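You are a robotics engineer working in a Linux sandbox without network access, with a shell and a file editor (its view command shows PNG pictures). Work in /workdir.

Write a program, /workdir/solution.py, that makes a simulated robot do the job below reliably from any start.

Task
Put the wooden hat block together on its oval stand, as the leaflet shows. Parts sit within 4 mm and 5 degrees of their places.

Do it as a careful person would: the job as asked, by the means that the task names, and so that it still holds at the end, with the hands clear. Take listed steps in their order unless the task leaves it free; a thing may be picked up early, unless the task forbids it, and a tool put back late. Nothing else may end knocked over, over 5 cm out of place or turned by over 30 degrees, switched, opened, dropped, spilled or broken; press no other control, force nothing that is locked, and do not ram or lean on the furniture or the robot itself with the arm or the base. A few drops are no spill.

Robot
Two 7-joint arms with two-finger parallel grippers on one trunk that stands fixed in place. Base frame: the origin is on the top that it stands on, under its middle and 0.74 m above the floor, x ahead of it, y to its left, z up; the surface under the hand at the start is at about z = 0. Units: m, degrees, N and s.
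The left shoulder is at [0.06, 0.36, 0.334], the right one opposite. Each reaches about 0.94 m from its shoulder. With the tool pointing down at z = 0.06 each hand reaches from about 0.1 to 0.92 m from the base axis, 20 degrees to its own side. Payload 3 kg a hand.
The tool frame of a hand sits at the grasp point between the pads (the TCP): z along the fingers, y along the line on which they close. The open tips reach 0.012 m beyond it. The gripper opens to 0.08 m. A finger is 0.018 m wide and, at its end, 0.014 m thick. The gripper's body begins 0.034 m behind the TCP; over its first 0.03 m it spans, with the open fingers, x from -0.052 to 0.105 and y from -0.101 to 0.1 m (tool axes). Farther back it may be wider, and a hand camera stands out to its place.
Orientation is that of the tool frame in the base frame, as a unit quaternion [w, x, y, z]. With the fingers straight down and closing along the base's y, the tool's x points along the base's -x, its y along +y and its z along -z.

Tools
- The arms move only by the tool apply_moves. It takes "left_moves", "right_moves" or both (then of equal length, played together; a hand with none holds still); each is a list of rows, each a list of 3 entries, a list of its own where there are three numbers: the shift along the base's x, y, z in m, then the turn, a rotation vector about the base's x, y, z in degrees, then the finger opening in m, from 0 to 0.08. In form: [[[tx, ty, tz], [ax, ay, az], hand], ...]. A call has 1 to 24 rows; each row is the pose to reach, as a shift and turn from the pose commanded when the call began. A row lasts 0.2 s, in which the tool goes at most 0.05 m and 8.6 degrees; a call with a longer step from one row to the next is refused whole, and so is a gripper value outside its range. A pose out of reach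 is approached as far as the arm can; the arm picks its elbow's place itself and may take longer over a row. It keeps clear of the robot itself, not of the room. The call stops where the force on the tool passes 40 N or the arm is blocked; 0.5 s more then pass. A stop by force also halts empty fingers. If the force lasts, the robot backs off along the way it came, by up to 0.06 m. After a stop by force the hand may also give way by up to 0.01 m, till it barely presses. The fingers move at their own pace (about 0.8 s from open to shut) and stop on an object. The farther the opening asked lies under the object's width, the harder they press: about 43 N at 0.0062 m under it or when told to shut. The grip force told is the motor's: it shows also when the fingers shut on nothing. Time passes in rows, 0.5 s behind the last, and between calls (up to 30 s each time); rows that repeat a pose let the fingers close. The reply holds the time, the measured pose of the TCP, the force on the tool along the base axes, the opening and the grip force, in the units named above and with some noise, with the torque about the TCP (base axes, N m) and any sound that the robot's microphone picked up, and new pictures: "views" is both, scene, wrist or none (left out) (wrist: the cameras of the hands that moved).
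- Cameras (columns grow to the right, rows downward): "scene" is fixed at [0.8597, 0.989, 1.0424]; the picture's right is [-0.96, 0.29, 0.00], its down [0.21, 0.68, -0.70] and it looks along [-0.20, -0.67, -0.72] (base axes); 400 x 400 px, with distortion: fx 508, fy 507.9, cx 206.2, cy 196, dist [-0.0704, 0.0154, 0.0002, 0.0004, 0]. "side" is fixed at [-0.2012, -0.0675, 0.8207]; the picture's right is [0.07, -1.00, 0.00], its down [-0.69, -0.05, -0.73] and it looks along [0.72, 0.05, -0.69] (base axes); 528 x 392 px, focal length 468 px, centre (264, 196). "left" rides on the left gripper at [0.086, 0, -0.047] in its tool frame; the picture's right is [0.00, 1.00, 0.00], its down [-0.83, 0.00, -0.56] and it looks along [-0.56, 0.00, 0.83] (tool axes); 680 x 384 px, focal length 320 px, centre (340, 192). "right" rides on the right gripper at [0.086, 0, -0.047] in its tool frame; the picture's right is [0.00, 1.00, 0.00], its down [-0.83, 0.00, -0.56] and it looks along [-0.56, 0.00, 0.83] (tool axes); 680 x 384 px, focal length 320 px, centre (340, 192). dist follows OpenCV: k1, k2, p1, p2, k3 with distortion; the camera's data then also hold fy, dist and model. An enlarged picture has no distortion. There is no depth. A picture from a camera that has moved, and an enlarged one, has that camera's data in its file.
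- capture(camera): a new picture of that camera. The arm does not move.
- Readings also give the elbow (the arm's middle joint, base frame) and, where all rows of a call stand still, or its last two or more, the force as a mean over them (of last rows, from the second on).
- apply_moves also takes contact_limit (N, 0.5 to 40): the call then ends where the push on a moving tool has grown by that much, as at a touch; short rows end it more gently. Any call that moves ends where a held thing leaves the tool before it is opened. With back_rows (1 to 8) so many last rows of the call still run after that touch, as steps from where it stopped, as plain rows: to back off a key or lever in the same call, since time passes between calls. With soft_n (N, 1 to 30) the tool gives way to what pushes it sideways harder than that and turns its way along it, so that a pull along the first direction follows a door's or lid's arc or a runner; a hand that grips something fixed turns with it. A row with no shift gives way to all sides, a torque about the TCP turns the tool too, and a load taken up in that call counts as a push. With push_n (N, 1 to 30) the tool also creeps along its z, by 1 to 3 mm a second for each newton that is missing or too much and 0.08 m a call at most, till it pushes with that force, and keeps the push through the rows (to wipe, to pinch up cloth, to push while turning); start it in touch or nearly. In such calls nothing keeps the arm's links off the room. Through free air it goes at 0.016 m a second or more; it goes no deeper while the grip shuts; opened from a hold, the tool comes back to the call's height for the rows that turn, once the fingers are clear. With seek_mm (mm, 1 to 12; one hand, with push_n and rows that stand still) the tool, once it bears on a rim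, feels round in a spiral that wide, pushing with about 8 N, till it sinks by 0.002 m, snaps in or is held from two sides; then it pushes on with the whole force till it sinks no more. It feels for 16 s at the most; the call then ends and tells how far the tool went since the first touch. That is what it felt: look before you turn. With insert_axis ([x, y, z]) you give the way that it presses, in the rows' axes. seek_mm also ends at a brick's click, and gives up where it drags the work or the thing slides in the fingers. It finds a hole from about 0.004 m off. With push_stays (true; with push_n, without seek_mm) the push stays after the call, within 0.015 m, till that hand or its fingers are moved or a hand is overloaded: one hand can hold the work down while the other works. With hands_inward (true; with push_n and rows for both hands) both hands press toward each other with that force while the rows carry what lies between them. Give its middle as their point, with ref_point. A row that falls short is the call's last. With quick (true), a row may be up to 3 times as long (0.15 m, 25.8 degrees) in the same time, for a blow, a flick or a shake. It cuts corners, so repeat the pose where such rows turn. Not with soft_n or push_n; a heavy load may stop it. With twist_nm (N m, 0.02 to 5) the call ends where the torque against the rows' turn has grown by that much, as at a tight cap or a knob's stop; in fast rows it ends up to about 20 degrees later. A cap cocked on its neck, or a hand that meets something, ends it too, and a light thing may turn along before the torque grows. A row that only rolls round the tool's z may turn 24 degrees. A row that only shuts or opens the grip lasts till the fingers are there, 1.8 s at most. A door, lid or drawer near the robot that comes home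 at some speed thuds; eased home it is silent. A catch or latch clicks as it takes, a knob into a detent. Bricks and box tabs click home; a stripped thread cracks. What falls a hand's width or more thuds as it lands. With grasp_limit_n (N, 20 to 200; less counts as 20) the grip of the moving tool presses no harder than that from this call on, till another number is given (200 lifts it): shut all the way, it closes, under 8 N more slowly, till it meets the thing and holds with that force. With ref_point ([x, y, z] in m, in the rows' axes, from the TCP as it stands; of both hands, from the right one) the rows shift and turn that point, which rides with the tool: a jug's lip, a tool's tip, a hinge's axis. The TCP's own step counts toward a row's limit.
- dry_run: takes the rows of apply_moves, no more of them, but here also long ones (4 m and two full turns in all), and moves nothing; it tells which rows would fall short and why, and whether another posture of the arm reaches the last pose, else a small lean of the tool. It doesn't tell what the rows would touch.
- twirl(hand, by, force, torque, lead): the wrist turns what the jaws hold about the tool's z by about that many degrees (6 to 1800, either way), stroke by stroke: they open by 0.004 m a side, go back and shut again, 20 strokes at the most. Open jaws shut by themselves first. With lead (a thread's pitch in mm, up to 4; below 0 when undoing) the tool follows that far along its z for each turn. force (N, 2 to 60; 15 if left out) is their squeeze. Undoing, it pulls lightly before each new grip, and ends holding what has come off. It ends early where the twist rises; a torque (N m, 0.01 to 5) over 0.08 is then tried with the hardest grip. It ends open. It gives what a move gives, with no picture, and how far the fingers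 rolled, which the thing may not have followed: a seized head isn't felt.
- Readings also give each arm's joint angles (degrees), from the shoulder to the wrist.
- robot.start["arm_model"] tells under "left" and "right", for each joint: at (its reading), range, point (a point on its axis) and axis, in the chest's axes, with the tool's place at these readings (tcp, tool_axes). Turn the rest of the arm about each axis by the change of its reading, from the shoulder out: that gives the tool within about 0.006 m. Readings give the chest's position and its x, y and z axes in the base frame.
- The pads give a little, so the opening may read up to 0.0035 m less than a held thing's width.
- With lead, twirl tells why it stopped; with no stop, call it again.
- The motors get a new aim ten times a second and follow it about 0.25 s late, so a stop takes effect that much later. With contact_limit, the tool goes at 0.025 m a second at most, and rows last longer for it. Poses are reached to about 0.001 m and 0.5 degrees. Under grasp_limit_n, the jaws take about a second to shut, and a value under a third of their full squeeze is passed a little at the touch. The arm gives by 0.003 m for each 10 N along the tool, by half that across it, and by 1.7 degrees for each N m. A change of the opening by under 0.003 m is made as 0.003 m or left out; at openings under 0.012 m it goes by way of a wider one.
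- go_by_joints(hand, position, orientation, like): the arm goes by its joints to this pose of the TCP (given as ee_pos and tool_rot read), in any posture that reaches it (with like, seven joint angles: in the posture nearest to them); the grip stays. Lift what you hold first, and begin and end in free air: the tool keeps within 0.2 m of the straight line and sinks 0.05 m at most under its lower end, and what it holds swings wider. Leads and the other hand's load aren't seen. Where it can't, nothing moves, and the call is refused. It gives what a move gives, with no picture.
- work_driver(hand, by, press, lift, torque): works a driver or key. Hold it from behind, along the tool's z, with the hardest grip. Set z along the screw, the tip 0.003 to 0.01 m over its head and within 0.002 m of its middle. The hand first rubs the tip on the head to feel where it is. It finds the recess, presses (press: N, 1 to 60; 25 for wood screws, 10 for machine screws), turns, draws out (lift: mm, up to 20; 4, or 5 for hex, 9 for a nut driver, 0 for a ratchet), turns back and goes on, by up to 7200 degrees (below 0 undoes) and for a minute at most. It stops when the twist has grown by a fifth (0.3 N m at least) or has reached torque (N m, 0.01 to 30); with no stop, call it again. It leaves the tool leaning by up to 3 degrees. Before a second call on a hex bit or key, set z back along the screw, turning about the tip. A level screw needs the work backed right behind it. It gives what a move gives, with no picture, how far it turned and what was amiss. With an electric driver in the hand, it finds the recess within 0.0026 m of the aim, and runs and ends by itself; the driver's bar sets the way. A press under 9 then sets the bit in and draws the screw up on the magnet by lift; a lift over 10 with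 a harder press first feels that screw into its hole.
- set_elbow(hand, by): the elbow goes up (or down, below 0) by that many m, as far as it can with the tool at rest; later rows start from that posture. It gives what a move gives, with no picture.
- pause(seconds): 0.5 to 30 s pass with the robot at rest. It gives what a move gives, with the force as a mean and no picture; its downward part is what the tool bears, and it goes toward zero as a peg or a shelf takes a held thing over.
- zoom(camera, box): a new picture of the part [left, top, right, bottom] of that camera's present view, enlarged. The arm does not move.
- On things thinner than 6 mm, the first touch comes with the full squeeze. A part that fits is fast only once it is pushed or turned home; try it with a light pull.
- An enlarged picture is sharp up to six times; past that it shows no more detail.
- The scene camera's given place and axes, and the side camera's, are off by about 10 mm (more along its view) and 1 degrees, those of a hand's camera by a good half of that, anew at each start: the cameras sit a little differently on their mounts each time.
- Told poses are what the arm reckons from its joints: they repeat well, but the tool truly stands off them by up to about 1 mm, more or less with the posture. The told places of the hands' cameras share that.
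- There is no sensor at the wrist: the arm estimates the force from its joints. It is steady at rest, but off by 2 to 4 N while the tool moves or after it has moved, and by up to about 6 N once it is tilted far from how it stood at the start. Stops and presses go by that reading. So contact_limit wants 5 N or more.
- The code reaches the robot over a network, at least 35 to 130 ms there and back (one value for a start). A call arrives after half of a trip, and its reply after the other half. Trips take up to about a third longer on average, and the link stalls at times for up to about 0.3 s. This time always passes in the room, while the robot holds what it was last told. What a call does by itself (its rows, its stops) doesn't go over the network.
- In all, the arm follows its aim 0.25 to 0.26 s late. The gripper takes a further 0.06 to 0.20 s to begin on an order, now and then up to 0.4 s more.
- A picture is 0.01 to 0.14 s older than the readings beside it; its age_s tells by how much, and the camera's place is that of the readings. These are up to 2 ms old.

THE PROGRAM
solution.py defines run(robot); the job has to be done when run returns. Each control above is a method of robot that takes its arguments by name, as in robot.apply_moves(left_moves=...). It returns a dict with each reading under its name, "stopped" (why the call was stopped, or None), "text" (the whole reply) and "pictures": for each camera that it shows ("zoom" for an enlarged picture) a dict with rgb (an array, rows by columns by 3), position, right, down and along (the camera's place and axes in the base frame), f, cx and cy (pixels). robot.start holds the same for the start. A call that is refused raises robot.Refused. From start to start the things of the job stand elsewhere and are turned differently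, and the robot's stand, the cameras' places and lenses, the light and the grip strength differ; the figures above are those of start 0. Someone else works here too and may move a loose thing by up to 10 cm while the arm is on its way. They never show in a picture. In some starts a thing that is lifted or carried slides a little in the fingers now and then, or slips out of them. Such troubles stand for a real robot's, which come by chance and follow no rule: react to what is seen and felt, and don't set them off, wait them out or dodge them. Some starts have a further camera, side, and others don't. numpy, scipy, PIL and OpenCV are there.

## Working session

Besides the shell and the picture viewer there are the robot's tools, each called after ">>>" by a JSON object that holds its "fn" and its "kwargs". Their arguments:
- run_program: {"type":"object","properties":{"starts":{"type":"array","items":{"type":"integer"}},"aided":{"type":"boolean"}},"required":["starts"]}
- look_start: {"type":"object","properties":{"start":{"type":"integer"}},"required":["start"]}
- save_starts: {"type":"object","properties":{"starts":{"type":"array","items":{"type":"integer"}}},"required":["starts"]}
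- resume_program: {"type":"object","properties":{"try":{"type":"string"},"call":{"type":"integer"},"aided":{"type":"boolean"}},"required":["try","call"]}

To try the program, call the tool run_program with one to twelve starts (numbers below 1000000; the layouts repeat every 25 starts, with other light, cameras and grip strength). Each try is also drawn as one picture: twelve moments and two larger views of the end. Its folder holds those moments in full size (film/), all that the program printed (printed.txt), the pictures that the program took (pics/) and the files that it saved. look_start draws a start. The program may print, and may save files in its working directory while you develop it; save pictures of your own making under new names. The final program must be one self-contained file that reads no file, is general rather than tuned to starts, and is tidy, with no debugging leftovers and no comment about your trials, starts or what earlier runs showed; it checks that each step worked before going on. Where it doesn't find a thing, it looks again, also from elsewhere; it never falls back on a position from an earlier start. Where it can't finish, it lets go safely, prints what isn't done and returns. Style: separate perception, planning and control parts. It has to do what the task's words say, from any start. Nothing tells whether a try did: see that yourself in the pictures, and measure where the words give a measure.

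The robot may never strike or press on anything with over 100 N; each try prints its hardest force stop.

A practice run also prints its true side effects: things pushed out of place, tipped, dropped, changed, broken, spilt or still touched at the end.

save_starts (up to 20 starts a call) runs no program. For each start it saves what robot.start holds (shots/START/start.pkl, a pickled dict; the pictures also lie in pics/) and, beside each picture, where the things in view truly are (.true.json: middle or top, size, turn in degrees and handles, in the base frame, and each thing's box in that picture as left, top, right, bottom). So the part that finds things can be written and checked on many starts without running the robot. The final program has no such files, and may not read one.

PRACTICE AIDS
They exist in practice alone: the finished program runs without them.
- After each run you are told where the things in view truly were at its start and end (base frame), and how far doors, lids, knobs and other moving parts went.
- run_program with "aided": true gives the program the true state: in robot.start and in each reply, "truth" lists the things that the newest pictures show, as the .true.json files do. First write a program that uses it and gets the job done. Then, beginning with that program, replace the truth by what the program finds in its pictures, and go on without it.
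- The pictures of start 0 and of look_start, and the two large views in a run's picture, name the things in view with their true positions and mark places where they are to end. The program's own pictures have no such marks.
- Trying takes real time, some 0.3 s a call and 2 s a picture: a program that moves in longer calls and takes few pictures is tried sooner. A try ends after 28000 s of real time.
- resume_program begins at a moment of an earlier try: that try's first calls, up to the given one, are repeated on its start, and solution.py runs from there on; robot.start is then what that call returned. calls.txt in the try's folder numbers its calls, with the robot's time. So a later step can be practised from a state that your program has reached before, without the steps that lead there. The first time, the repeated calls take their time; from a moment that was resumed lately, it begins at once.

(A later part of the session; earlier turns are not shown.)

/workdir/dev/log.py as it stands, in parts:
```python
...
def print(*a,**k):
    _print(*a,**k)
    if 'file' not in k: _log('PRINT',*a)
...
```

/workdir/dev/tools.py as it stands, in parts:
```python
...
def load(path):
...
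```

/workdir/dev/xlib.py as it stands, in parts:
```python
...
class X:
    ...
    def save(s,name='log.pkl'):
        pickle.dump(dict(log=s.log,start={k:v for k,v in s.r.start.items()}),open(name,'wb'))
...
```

>>> {"fn": "run_program", "kwargs": {"starts": [127,128,129,130,133,134]}}

```text
start 127: the program ran to its end; ended at 407 s after 246 calls; force stops 0; side effects: none; picture: runs/058_start127/film.png
truly, at the start (base frame, m): oval block stand middle [0.525, 0.03, 0.03], turned 90.0 degrees; brim half middle [0.525, -0.179, 0.026], turned -90.0 degrees; brim half middle [0.572, -0.394, 0.025], turned 111.0 degrees; long crown piece middle [0.394, 0.27, 0.063], turned -115.0 degrees; long crown piece middle [0.51, 0.305, 0.063], turned 88.0 degrees; short crown piece middle [0.674, 0.218, 0.063], turned 156.0 degrees; short crown piece middle [0.615, 0.305, 0.063], turned 87.0 degrees; key piece middle [0.662, 0.407, 0.073], turned -81.0 degrees; hat board middle [0.525, 0.03, 0.006], turned 90.0 degrees
truly, at the end (base frame, m): oval block stand middle [0.525, 0.03, 0.03], turned 90.0 degrees; brim half middle [0.526, -0.037, 0.042], turned -90.0 degrees; brim half middle [0.526, 0.097, 0.042], turned 90.0 degrees; long crown piece middle [0.577, 0.03, 0.079], turned -90.0 degrees; long crown piece middle [0.475, 0.029, 0.079], turned 90.0 degrees; short crown piece middle [0.526, -0.034, 0.079], turned -90.0 degrees; short crown piece middle [0.526, 0.094, 0.079], turned 91.0 degrees; key piece middle [0.526, 0.03, 0.089], turned -90.0 degrees
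Setback: the long crown piece slid in the fingers
Setback: the short crown piece slid in the fingers
Setback: the short crown piece slipped out of the fingers
The hat block is put together.

start 128: the program ran to its end; ended at 1069 s after 540 calls; force stops 0; side effects: none; picture: runs/058_start128/film.png
truly, at the start (base frame, m): oval block stand middle [0.516, -0.01, 0.03], turned 88.0 degrees; brim half middle [0.508, -0.218, 0.026], turned -92.0 degrees; brim half middle [0.454, -0.389, 0.026], turned -100.0 degrees; long crown piece middle [0.328, 0.109, 0.056], turned 81.0 degrees; long crown piece middle [0.457, 0.283, 0.063], turned 178.0 degrees; short crown piece middle [0.63, 0.176, 0.063], turned -28.0 degrees; short crown piece middle [0.653, 0.278, 0.063], turned 113.0 degrees; key piece middle [0.669, 0.414, 0.07], turned 118.0 degrees; hat board middle [0.516, -0.01, 0.006], turned 88.0 degrees
truly, at the end (base frame, m): oval block stand middle [0.516, -0.01, 0.03], turned 88.0 degrees; brim half middle [0.514, -0.077, 0.042], turned -92.0 degrees; brim half middle [0.52, 0.057, 0.042], turned 88.0 degrees; long crown piece middle [0.466, -0.008, 0.079], turned 88.0 degrees; long crown piece middle [0.568, -0.012, 0.079], turned -92.0 degrees; short crown piece middle [0.515, -0.074, 0.079], turned -92.0 degrees; short crown piece middle [0.519, 0.054, 0.079], turned 88.0 degrees; key piece middle [0.518, -0.009, 0.089], turned -92.0 degrees
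Setback: the long crown piece slid in the fingers
Setback: the long crown piece slipped out of the fingers
Setback: the key piece slipped out of the fingers
The hat block is put together.

start 129: the program ran to its end; ended at 368 s after 226 calls; force stops 0; side effects: none; picture: runs/058_start129/film.png
truly, at the start (base frame, m): oval block stand middle [0.531, -0.034, 0.03], turned 89.0 degrees; brim half middle [0.527, -0.243, 0.026], turned -91.0 degrees; brim half middle [0.554, -0.398, 0.026], turned 87.0 degrees; long crown piece middle [0.386, 0.215, 0.063], turned 71.0 degrees; long crown piece middle [0.521, 0.241, 0.063], turned 87.0 degrees; short crown piece middle [0.651, 0.169, 0.063], turned 93.0 degrees; short crown piece middle [0.686, 0.262, 0.063], turned -75.0 degrees; key piece middle [0.622, 0.362, 0.073], turned 14.0 degrees; hat board middle [0.531, -0.034, 0.006], turned 89.0 degrees
truly, at the end (base frame, m): oval block stand middle [0.531, -0.034, 0.03], turned 89.0 degrees; brim half middle [0.53, -0.101, 0.042], turned -91.0 degrees; brim half middle [0.532, 0.033, 0.042], turned 89.0 degrees; long crown piece middle [0.48, -0.034, 0.079], turned 89.0 degrees; long crown piece middle [0.582, -0.035, 0.079], turned -91.0 degrees; short crown piece middle [0.531, 0.03, 0.079], turned 90.0 degrees; short crown piece middle [0.53, -0.099, 0.079], turned -91.0 degrees; key piece middle [0.532, -0.034, 0.089], turned 89.0 degrees
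The hat block is put together.

start 130: the program ran to its end; ended at 382 s after 234 calls; force stops 0; side effects: none; picture: runs/058_start130/film.png
truly, at the start (base frame, m): oval block stand middle [0.53, -0.022, 0.03], turned 87.0 degrees; brim half middle [0.52, -0.231, 0.026], turned -93.0 degrees; brim half middle [0.536, -0.408, 0.026], turned -94.0 degrees; long crown piece middle [0.391, 0.217, 0.063], turned -42.0 degrees; long crown piece middle [0.527, 0.253, 0.063], turned 85.0 degrees; short crown piece middle [0.623, 0.164, 0.063], turned 91.0 degrees; short crown piece middle [0.632, 0.248, 0.063], turned 84.0 degrees; key piece middle [0.682, 0.341, 0.073], turned -28.0 degrees; hat board middle [0.53, -0.022, 0.006], turned 87.0 degrees; leaflet middle [0.189, -0.005, 0.133], turned 87.0 degrees
truly, at the end (base frame, m): oval block stand middle [0.53, -0.023, 0.03], turned 87.0 degrees; brim half middle [0.527, -0.09, 0.042], turned -93.0 degrees; brim half middle [0.533, 0.044, 0.042], turned 87.0 degrees; long crown piece middle [0.581, -0.025, 0.079], turned -93.0 degrees; long crown piece middle [0.48, -0.021, 0.079], turned 87.0 degrees; short crown piece middle [0.527, -0.087, 0.079], turned -93.0 degrees; short crown piece middle [0.534, 0.041, 0.079], turned 87.0 degrees; key piece middle [0.53, -0.023, 0.089], turned -93.0 degrees
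The hat block is put together.

start 133: the program ran to its end; ended at 1121 s after 513 calls; force stops 0; side effects: none; picture: runs/058_start133/film.png
truly, at the start (base frame, m): oval block stand middle [0.512, 0.073, 0.03], turned 89.0 degrees; brim half middle [0.507, -0.135, 0.026], turned -91.0 degrees; brim half middle [0.503, -0.33, 0.026], turned 64.0 degrees; long crown piece middle [0.277, 0.38, 0.025], turned 84.0 degrees; long crown piece middle [0.465, 0.393, 0.063], turned 69.0 degrees; short crown piece middle [0.602, 0.261, 0.063], turned 93.0 degrees; short crown piece middle [0.634, 0.349, 0.063], turned 62.0 degrees; key piece middle [0.59, 0.46, 0.073], turned -103.0 degrees; hat board middle [0.512, 0.073, 0.006], turned 89.0 degrees
truly, at the end (base frame, m): oval block stand middle [0.513, 0.073, 0.03], turned 88.0 degrees; brim half middle [0.511, 0.006, 0.042], turned -92.0 degrees; brim half middle [0.515, 0.14, 0.042], turned 88.0 degrees; long crown piece middle [0.563, 0.071, 0.079], turned -92.0 degrees; long crown piece middle [0.462, 0.075, 0.079], turned 88.0 degrees; short crown piece middle [0.515, 0.137, 0.079], turned 88.0 degrees; short crown piece middle [0.51, 0.008, 0.079], turned -92.0 degrees; key piece middle [0.513, 0.073, 0.089], turned -92.0 degrees; yellow scrap tray middle [0.48, -0.655, 0.013], turned 90.0 degrees
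Setback: the brim half slipped out of the fingers
Setback: the long crown piece slipped out of the fingers
Setback: the left hand met something: stopped in row 10 (left hand): the held thing left the tool; the commanded pose is now the measured one
Setback: the short crown piece slipped out of the fingers
Setback: the short crown piece slipped out of the fingers
The hat block is put together.

start 134: the program ran to its end; ended at 401 s after 250 calls; force stops 0; side effects: none; picture: runs/058_start134/film.png
truly, at the start (base frame, m): oval block stand middle [0.515, 0.08, 0.03], turned 87.0 degrees; brim half middle [0.506, -0.128, 0.026], turned -93.0 degrees; brim half middle [0.454, -0.339, 0.025], turned 134.0 degrees; long crown piece middle [0.401, 0.352, 0.063], turned -123.0 degrees; long crown piece middle [0.512, 0.356, 0.063], turned 85.0 degrees; short crown piece middle [0.662, 0.273, 0.063], turned 66.0 degrees; short crown piece middle [0.617, 0.351, 0.063], turned 84.0 degrees; key piece middle [0.574, 0.573, 0.025], turned 166.0 degrees; hat board middle [0.515, 0.08, 0.006], turned 87.0 degrees; leaflet middle [0.183, 0.045, 0.133], turned 83.0 degrees
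truly, at the end (base frame, m): oval block stand middle [0.515, 0.08, 0.03], turned 87.0 degrees; brim half middle [0.512, 0.013, 0.042], turned -93.0 degrees; brim half middle [0.519, 0.146, 0.042], turned 88.0 degrees; long crown piece middle [0.566, 0.077, 0.079], turned -93.0 degrees; long crown piece middle [0.465, 0.081, 0.079], turned 87.0 degrees; short crown piece middle [0.519, 0.143, 0.079], turned 87.0 degrees; short crown piece middle [0.513, 0.016, 0.079], turned -93.0 degrees; key piece middle [0.516, 0.079, 0.089], turned 87.0 degrees; yellow scrap tray middle [0.48, -0.655, 0.013], turned 90.0 degrees
The hat block is put together.
```

```bash
cd /workdir/dev; cat > chk.py <<'E'
import numpy as np
D={
117:([.536,-.034,-5],[('b',.47,-.029,.042,175),('b',.603,-.041,.042,-5),('l',.533,-.085,.079,175),('l',.541,.015,.079,-5),('s',.474,-.028,.079,175),('s',.6,-.041,.079,-6),('k',.537,-.035,.089,-6)]),
118:([.52,.038,89],[('b',.519,-.029,.042,-91),('b',.521,.105,.042,89),('l',.47,.04,.079,89),('l',.571,.037,.079,-91),('s',.519,-.025,.079,-91),('s',.522,.102,.079,89),('k',.521,.038,.089,-92)]),
119:([.533,.07,91],[('b',.534,.003,.042,-89),('b',.532,.137,.042,91),('l',.483,.069,.079,92),('l',.584,.07,.079,-89),('s',.535,.006,.079,-89),('s',.532,.133,.079,91),('k',.534,.07,.089,-89)]),
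124:([.474,.022,89],[('b',.476,.088,.042,89),('b',.474,-.046,.042,-91),('l',.424,.022,.079,89),('l',.525,.02,.079,-90),('s',.475,.085,.079,89),('s',.474,-.043,.079,-90),('k',.475,.021,.089,90)]),
125:([.523,-.05,93],[('b',.527,-.117,.042,-87),('b',.52,.017,.042,93),('l',.575,-.047,.079,-87),('l',.473,-.053,.079,94),('s',.521,.014,.079,93),('s',.528,-.114,.079,-86),('k',.524,-.05,.089,-87)]),
126:([.553,-.012,4],[('b',.487,-.018,.042,-176),('b',.62,-.008,.042,4),('l',.557,-.064,.079,-175),('l',.55,.038,.079,4),('s',.616,-.008,.079,4),('s',.49,-.017,.079,-176),('k',.553,-.013,.089,-176)]),
127:([.525,.03,90],[('b',.526,-.037,.042,-90),('b',.526,.097,.042,90),('l',.577,.03,.079,-90),('l',.475,.029,.079,90),('s',.526,-.034,.079,-90),('s',.526,.094,.079,91),('k',.526,.03,.089,-90)]),
128:([.516,-.01,88],[('b',.514,-.077,.042,-92),('b',.52,.057,.042,88),('l',.466,-.008,.079,88),('l',.568,-.012,.079,-92),('s',.515,-.074,.079,-92),('s',.519,.054,.079,88),('k',.518,-.009,.089,-92)]),
129:([.531,-.034,89],[('b',.53,-.101,.042,-91),('b',.532,.033,.042,89),('l',.48,-.034,.079,89),('l',.582,-.035,.079,-91),('s',.531,.03,.079,90),('s',.53,-.099,.079,-91),('k',.532,-.034,.089,89)]),
130:([.53,-.023,87],[('b',.527,-.09,.042,-93),('b',.533,.044,.042,87),('l',.581,-.025,.079,-93),('l',.48,-.021,.079,87),('s',.527,-.087,.079,-93),('s',.534,.041,.079,87),('k',.53,-.023,.089,-93)]),
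133:([.513,.073,88],[('b',.511,.006,.042,-92),('b',.515,.14,.042,88),('l',.563,.071,.079,-92),('l',.462,.075,.079,88),('s',.515,.137,.079,88),('s',.51,.008,.079,-92),('k',.513,.073,.089,-92)]),
134:([.515,.08,87],[('b',.512,.013,.042,-93),('b',.519,.146,.042,88),('l',.566,.077,.079,-93),('l',.465,.081,.079,87),('s',.519,.143,.079,87),('s',.513,.016,.079,-93),('k',.516,.079,.089,87)]),
}
seat={'b':(.067,0,.042),'l':(0,.05,.079),'s':(.063,0,.079),'k':(0,0,.089)}
for n,((sx,sy,a),P) in D.items():
    e=[];an=[]
    for k,x,y,z,t in P:
        r=np.radians(t if abs((t-a+180)%360-180)<90 else t); 
        flip=abs((t-a+180)%360-180)>90
        A=np.radians(a+180*flip); R=np.array([[np.cos(A),-np.sin(A)],[np.sin(A),np.cos(A)]])
        p=R@np.array(seat[k][:2])+[sx,sy]
        e.append(np.linalg.norm([x-p[0],y-p[1],z-seat[k][2]])*1e3); an.append(abs((t-a+90)%180-90))
    print(n,np.round(e,1),max(an))
E
python chk.py
cd /workdir/runs/057_start118; python - <<'E'
from PIL import Image
fs=['pics/023_right.png','pics/028_left.png','pics/031_left.png','pics/036_left.png','pics/038_left.png','pics/042_left.png']
W=Image.new('RGB',(680*2,384*3))
for i,f in enumerate(fs): W.paste(Image.open(f).convert('RGB'),(680*(i%2),384*(i//2)))
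W.save('/workdir/dev/m118.png')
a=[Image.open('film/'+f).convert('RGB') for f in ['00_0s.png','01_30s.png','02_87s.png','03_120s.png','11_974s.png']]
w,h=a[0].size
W=Image.new('RGB',(w*3,h*2))
for i,x in enumerate(a): W.paste(x,(w*(i%3),h*(i//3)))
W.save('/workdir/dev/m118b.png'); print(w,h)
E
```

```text
117 [1.1 1.2 1.8 1.  0.9 2.  1.4] 1
118 [0.2 0.2 1.1 1.  0.1 1.4 1. ] 1
119 [0.2 0.2 0.1 1.3 1.4 0.1 1. ] 1
124 [1.3 1.5 0.9 1.5 0.1 2.3 1.4] 1
125 [0.5 0.5 2.1 0.4 1.7 2.  1. ] 1
126 [1.6 0.7 2.2 0.5 0.4 0.6 1. ] 1
127 [1.  1.  2.  1.  1.4 1.4 1. ] 1
128 [0.3 1.7 0.3 2.  1.6 1.3 2.2] 0
129 [0.2 0.2 1.3 1.  1.5 2.  1. ] 1
130 [0.5 0.5 1.2 0.6 1.1 1.3 0. ] 0
133 [0.3 0.3 0.3 1.1 1.1 2.2 0. ] 0
134 [0.5 1.  1.1 1.6 0.7 1.7 1.4] 1
640 400
```

View /workdir/dev/m118b.png

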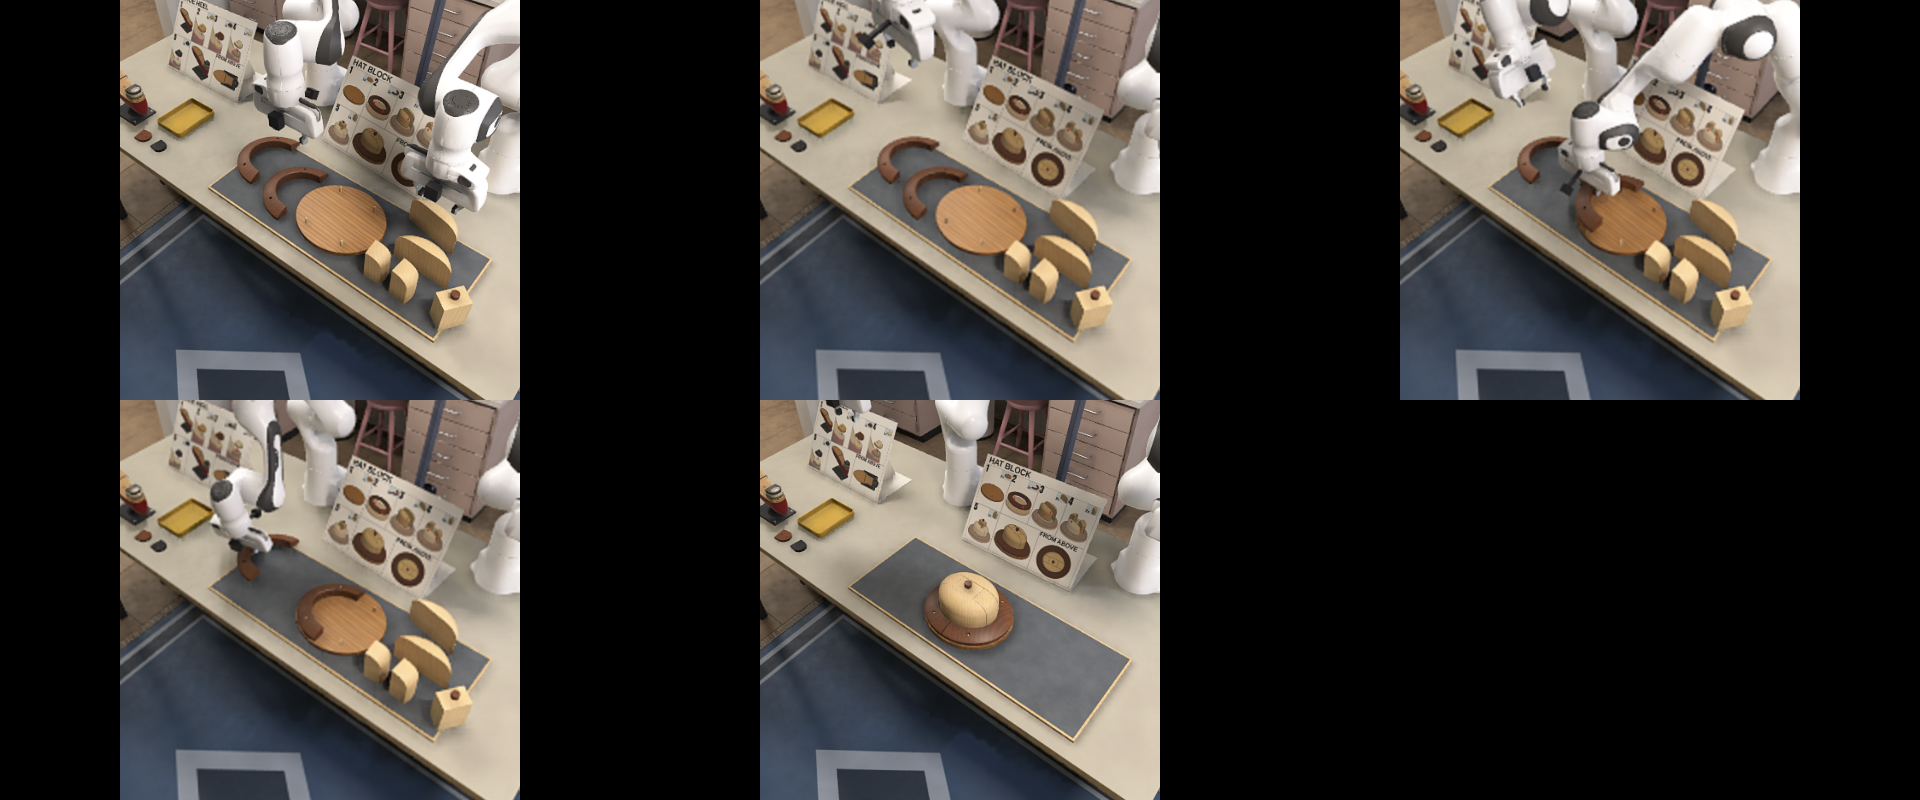

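View /workdir/runs/058_start133/film.png

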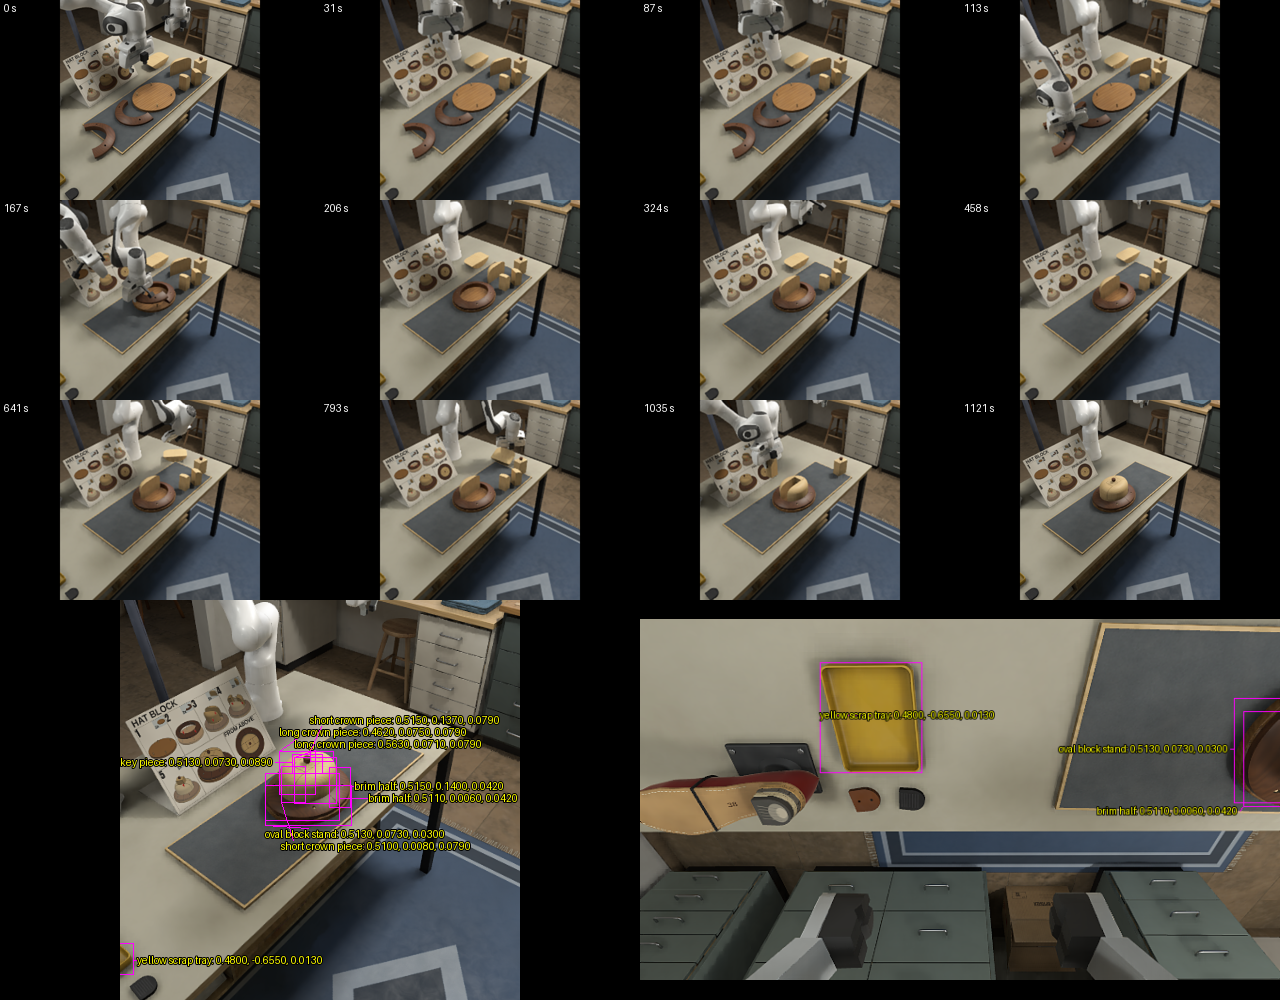

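```bash
cd /workdir/runs/057_start118; python - <<'E'
from PIL import Image,ImageDraw
import os
fs=sorted(os.listdir('film'))[3:]
W=Image.new('RGB',(600*3,480*3))
for i,f in enumerate(fs):
    x=Image.open('film/'+f).convert('RGB').crop((240,130,440,290)).resize((600,480),Image.LANCZOS)
    d=ImageDraw.Draw(x); d.text((5,5),f,fill='red'); d.line([(168,0),(168,480)],fill='cyan'); d.line([(0,372),(600,372)],fill='cyan')
    W.paste(x,(600*(i%3),480*(i//3)))
W.save('/workdir/dev/m118b.png')
E
sed -n 48,140p calls.txt | tr '\n' ';'
```

```text
48 107.7 s go_by_joints;49 107.9 s capture;50 113.7 s apply_moves;51 113.8 s capture;52 117.3 s apply_moves;53 118.9 s apply_moves;54 120.0 s apply_moves;55 120.1 s capture;56 125.6 s apply_moves;57 125.7 s capture;58 129.5 s apply_moves;59 129.6 s capture;60 133.4 s apply_moves;61 133.5 s capture;62 137.3 s apply_moves;63 139.9 s go_by_joints;64 140.1 s capture;65 140.3 s zoom;66 143.7 s apply_moves;67 143.9 s capture;68 144.0 s zoom;69 146.7 s apply_moves;70 147.9 s apply_moves;71 148.8 s apply_moves;72 150.3 s apply_moves;73 151.4 s apply_moves;74 152.9 s apply_moves;75 155.9 s apply_moves;76 156.1 s capture;77 156.2 s zoom;78 160.5 s go_by_joints;79 163.8 s go_by_joints;80 163.9 s capture;81 167.3 s apply_moves;82 167.4 s capture;83 170.9 s apply_moves;84 172.6 s apply_moves;85 173.7 s apply_moves;86 173.8 s capture;87 178.5 s apply_moves;88 178.7 s capture;89 181.1 s apply_moves;90 184.8 s go_by_joints;91 185.0 s capture;92 185.2 s zoom;93 186.9 s apply_moves;94 187.1 s capture;95 187.2 s zoom;96 188.5 s apply_moves;97 190.7 s apply_moves;98 191.7 s apply_moves;99 192.8 s apply_moves;100 194.3 s apply_moves;101 196.7 s apply_moves;102 196.8 s capture;103 197.0 s zoom;104 201.8 s go_by_joints;105 208.1 s go_by_joints;106 208.2 s capture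;107 211.6 s apply_moves;108 211.7 s capture;109 215.2 s apply_moves;110 216.6 s apply_moves;111 217.7 s apply_moves;112 217.8 s capture;113 222.9 s apply_moves;114 223.1 s capture;115 226.9 s apply_moves;116 227.0 s capture;117 229.3 s apply_moves;118 230.6 s apply_moves;119 232.9 s go_by_joints;120 235.4 s go_by_joints;121 235.5 s capture;122 238.6 s go_by_joints;123 238.7 s capture;124 244.1 s go_by_joints;125 244.2 s capture;126 247.1 s go_by_joints;127 247.2 s capture;128 251.0 s go_by_joints;129 258.4 s go_by_joints;130 258.5 s capture;131 261.9 s apply_moves;132 262.0 s capture;133 265.5 s apply_moves;134 266.9 s apply_moves;135 267.9 s apply_moves;136 268.1 s capture;137 272.2 s apply_moves;138 273.5 s apply_moves;139 276.9 s go_by_joints;140 279.4 s go_by_joints;
```

View /workdir/dev/m118b.png

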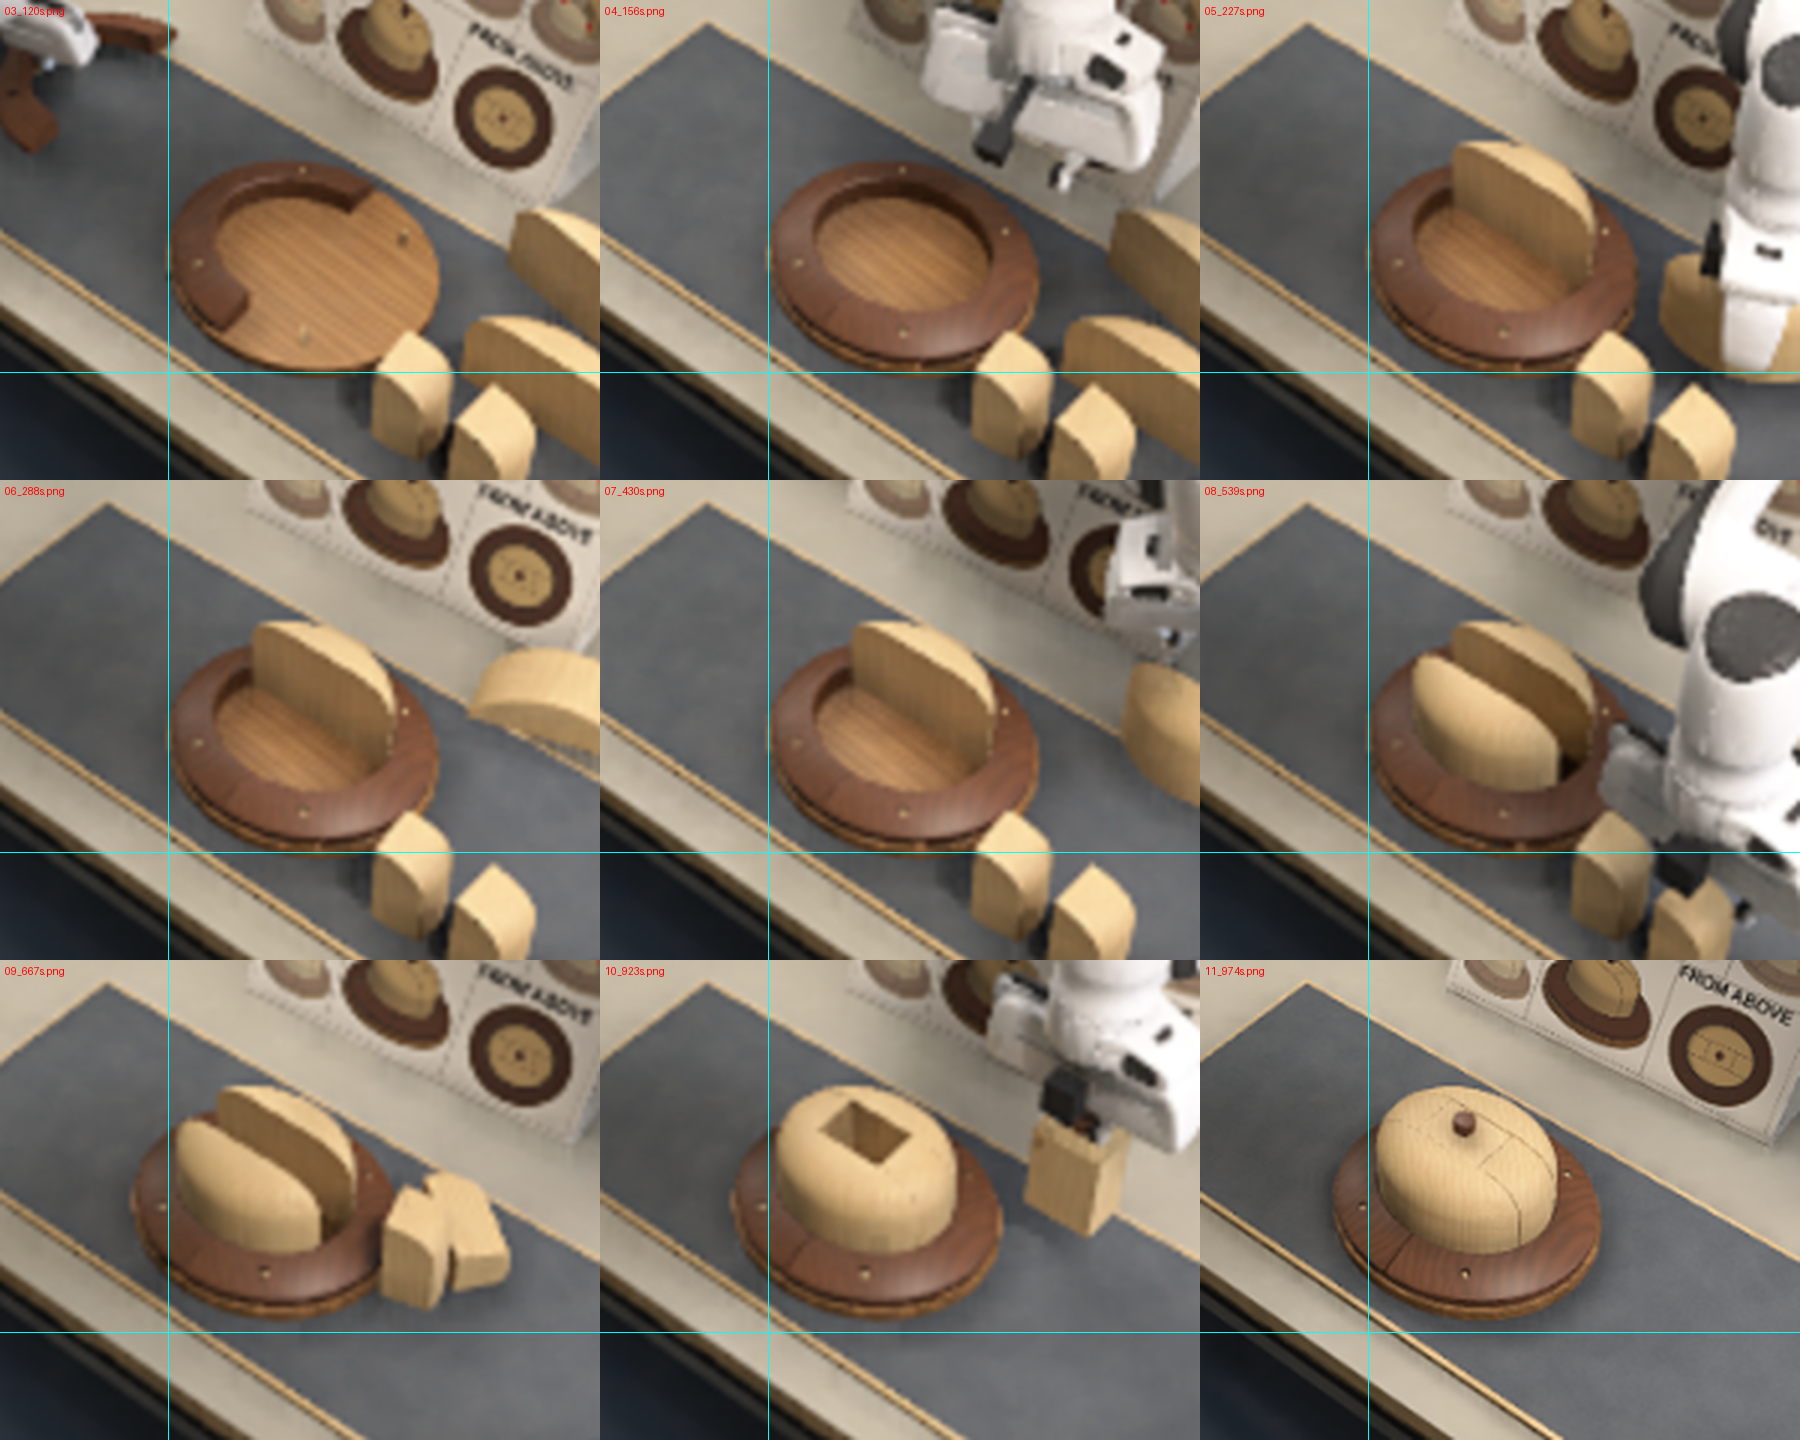

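```bash
cd /workdir/runs/057_start118; awk '$2>530 && $2<680' calls.txt | tr '\n' ';'; echo; cat pics/005_left.json; echo; python - <<'E'
import json,glob
for f in sorted(glob.glob('pics/*.json')):
    j=json.load(open(f)); n=int(f.split('/')[1][:3])
    if 280<n<460: print(f, [round(x,3) for x in j['position']], [round(x,2) for x in j.get('along',j.get('looks_along',[]))])
E
```

```text
254 532.5 s go_by_joints;255 535.7 s go_by_joints;256 535.8 s capture;257 539.2 s apply_moves;258 539.3 s capture;259 542.7 s apply_moves;260 544.1 s apply_moves;261 545.1 s apply_moves;262 545.3 s capture;263 548.8 s apply_moves;264 550.2 s apply_moves;265 552.1 s go_by_joints;266 553.8 s go_by_joints;267 553.9 s capture;268 556.2 s go_by_joints;269 556.3 s capture;270 561.6 s go_by_joints;271 561.8 s capture;272 564.6 s go_by_joints;273 564.7 s capture;274 567.7 s go_by_joints;275 575.0 s go_by_joints;276 575.2 s capture;277 578.5 s apply_moves;278 578.6 s capture;279 582.1 s apply_moves;280 583.7 s apply_moves;281 584.8 s apply_moves;282 584.9 s capture;283 589.0 s apply_moves;284 589.2 s capture;285 591.8 s apply_moves;286 593.2 s apply_moves;287 597.3 s go_by_joints;288 599.7 s go_by_joints;289 599.9 s capture;290 602.3 s go_by_joints;291 602.5 s capture;292 607.7 s go_by_joints;293 607.9 s capture;294 610.1 s go_by_joints;295 610.3 s capture;296 613.4 s go_by_joints;297 630.0 s go_by_joints;298 630.1 s capture;299 632.4 s go_by_joints;300 632.5 s capture;301 637.8 s go_by_joints;302 637.9 s capture;303 640.1 s go_by_joints;304 640.3 s capture;305 643.2 s go_by_joints;306 649.5 s go_by_joints;307 649.7 s capture;308 652.5 s go_by_joints;309 652.6 s capture;310 659.2 s go_by_joints;311 659.4 s capture;312 662.3 s go_by_joints;313 662.4 s capture;314 665.1 s go_by_joints;315 666.9 s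 go_by_joints;316 667.1 s capture;317 669.9 s go_by_joints;318 670.0 s capture;319 676.7 s go_by_joints;320 676.8 s capture;321 679.7 s go_by_joints;322 679.8 s capture;
{"position": [0.4216, 0.459, 0.5407], "right": [0.0285, 0.9978, -0.0602], "down": [0.9384, -0.0059, 0.3457], "along": [0.3445, -0.0664, -0.9365], "f": 320.4, "cx": 340.0, "cy": 192.0, "age_s": 0.105}
pics/281_right.json [0.553, -0.008, 0.188] [0.01, 0.55, -0.83]
pics/282_zoom.json [0.532, 0.374, 0.295] [0.0, -0.82, -0.58]
pics/289_right.json [0.564, -0.008, 0.258] [0.01, 0.56, -0.83]
pics/290_zoom.json [0.532, 0.373, 0.295] [0.0, -0.82, -0.58]
pics/293_left.json [0.523, 0.358, 0.258] [0.56, -0.03, -0.82]
pics/296_left.json [0.523, 0.357, 0.194] [0.56, -0.03, -0.83]
pics/300_left.json [0.524, 0.357, 0.145] [0.56, -0.03, -0.83]
pics/305_left.json [0.421, 0.459, 0.541] [0.34, -0.07, -0.94]
pics/307_left.json [0.381, 0.12, 0.54] [0.35, 0.1, -0.93]
pics/309_left.json [0.621, 0.161, 0.541] [-0.55, 0.0, -0.83]
pics/311_left.json [0.561, 0.619, 0.521] [-0.14, -0.44, -0.89]
pics/315_left.json [0.69, 0.271, 0.258] [-0.56, -0.03, -0.83]
pics/317_left.json [0.689, 0.272, 0.195] [-0.56, -0.03, -0.83]
pics/321_left.json [0.689, 0.272, 0.146] [-0.56, -0.03, -0.83]
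pics/323_left.json [0.509, 0.347, 0.153] [-0.56, -0.03, -0.83]
pics/329_left.json [0.421, 0.461, 0.541] [0.35, -0.07, -0.94]
pics/331_left.json [0.381, 0.12, 0.54] [0.34, 0.11, -0.93]
pics/333_left.json [0.621, 0.16, 0.541] [-0.55, -0.0, -0.83]
pics/335_left.json [0.561, 0.62, 0.52] [-0.14, -0.44, -0.89]
pics/338_right.json [0.42, -0.461, 0.539] [0.35, 0.07, -0.93]
pics/341_right.json [0.381, -0.121, 0.54] [0.35, -0.1, -0.93]
pics/343_right.json [0.62, -0.161, 0.54] [-0.55, 0.0, -0.83]
pics/345_right.json [0.56, -0.62, 0.519] [-0.13, 0.44, -0.89]
pics/348_left.json [0.36, 0.5, 0.581] [0.13, -0.23, -0.96]
pics/350_left.json [0.72, 0.339, 0.52] [-0.52, 0.0, -0.85]
pics/352_left.json [0.55, 0.02, 0.56] [0.0, 0.5, -0.87]
pics/354_left.json [0.421, 0.25, 0.581] [0.43, 0.0, -0.9]
pics/358_right.json [0.36, -0.5, 0.579] [0.13, 0.23, -0.96]
pics/360_right.json [0.72, -0.34, 0.519] [-0.52, 0.0, -0.85]
pics/362_right.json [0.55, -0.021, 0.56] [0.0, -0.49, -0.87]
pics/364_right.json [0.421, -0.25, 0.58] [0.43, -0.0, -0.9]
pics/367_left.json [0.419, 0.181, 0.258] [0.54, 0.15, -0.83]
pics/369_left.json [0.419, 0.178, 0.194] [0.55, 0.15, -0.82]
pics/373_left.json [0.42, 0.179, 0.146] [0.54, 0.15, -0.83]
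pics/376_left.json [0.419, 0.163, 0.199] [0.54, 0.15, -0.83]
pics/378_left.json [0.417, 0.173, 0.275] [0.55, 0.0, -0.83]
pics/381_left.json [0.433, 0.099, 0.274] [0.56, -0.01, -0.83]
pics/382_zoom.json [0.52, -0.235, 0.308] [0.0, 0.82, -0.57]
pics/384_left.json [0.438, 0.095, 0.26] [0.56, -0.01, -0.83]
pics/385_zoom.json [0.52, -0.235, 0.308] [0.0, 0.82, -0.57]
pics/392_left.json [0.437, 0.105, 0.257] [0.57, -0.02, -0.82]
pics/393_zoom.json [0.52, -0.235, 0.308] [0.0, 0.82, -0.57]
pics/396_left.json [0.509, 0.308, 0.224] [-0.5, -0.64, -0.58]
pics/398_left.json [0.509, 0.307, 0.113] [-0.49, -0.63, -0.6]
pics/403_left.json [0.496, 0.291, 0.068] [-0.49, -0.63, -0.6]
pics/406_left.json [0.571, 0.397, 0.075] [-0.5, -0.64, -0.58]
pics/407_zoom.json [0.504, 0.019, 0.252] [0.0, 0.82, -0.57]
pics/409_left.json [0.565, 0.398, 0.069] [-0.5, -0.63, -0.59]
pics/410_zoom.json [0.504, 0.019, 0.252] [0.0, 0.82, -0.57]
pics/415_left.json [0.577, 0.413, 0.226] [-0.5, -0.63, -0.59]
pics/416_zoom.json [0.504, 0.019, 0.252] [0.0, 0.82, -0.57]
pics/419_left.json [0.481, 0.287, 0.304] [0.1, 0.15, -0.98]
pics/421_left.json [0.481, 0.288, 0.184] [0.11, 0.14, -0.98]
pics/425_left.json [0.507, 0.321, 0.152] [0.11, 0.14, -0.98]
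pics/431_left.json [0.422, 0.46, 0.541] [0.35, -0.07, -0.94]
pics/433_left.json [0.381, 0.119, 0.541] [0.34, 0.1, -0.93]
pics/435_left.json [0.621, 0.16, 0.541] [-0.55, 0.0, -0.83]
pics/437_left.json [0.56, 0.62, 0.521] [-0.13, -0.44, -0.89]
pics/440_left.json [0.421, 0.255, 0.308] [0.29, 0.32, -0.9]
pics/442_left.json [0.421, 0.257, 0.175] [0.29, 0.32, -0.9]
pics/446_left.json [0.455, 0.295, 0.156] [0.29, 0.32, -0.9]
pics/449_left.json [0.56, 0.376, 0.166] [-0.22, -0.25, -0.94]
pics/452_left.json [0.49, 0.38, 0.105] [-0.62, -0.66, -0.43]
pics/453_zoom.json [0.621, 0.09, 0.279] [-0.58, 0.58, -0.57]
pics/455_left.json [0.487, 0.381, 0.1] [-0.63, -0.66, -0.42]
pics/456_zoom.json [0.621, 0.09, 0.279] [-0.58, 0.58, -0.57]
```

```bash
cd /workdir/runs/057_start118; python - <<'E'
from PIL import Image,ImageDraw
fs='296_left 300_left 307_left 309_left 315_left 317_left 321_left 323_left 331_left 333_left 352_left 362_right'.split()
W=Image.new('RGB',(680*3,384*4))
for i,f in enumerate(fs):
    x=Image.open('pics/'+f+'.png').convert('RGB'); ImageDraw.Draw(x).text((5,5),f,fill='red')
    W.paste(x,(680*(i%3),384*(i//3)))
W.save('/workdir/dev/m118b.png')
E
```

```text
(no output)
```

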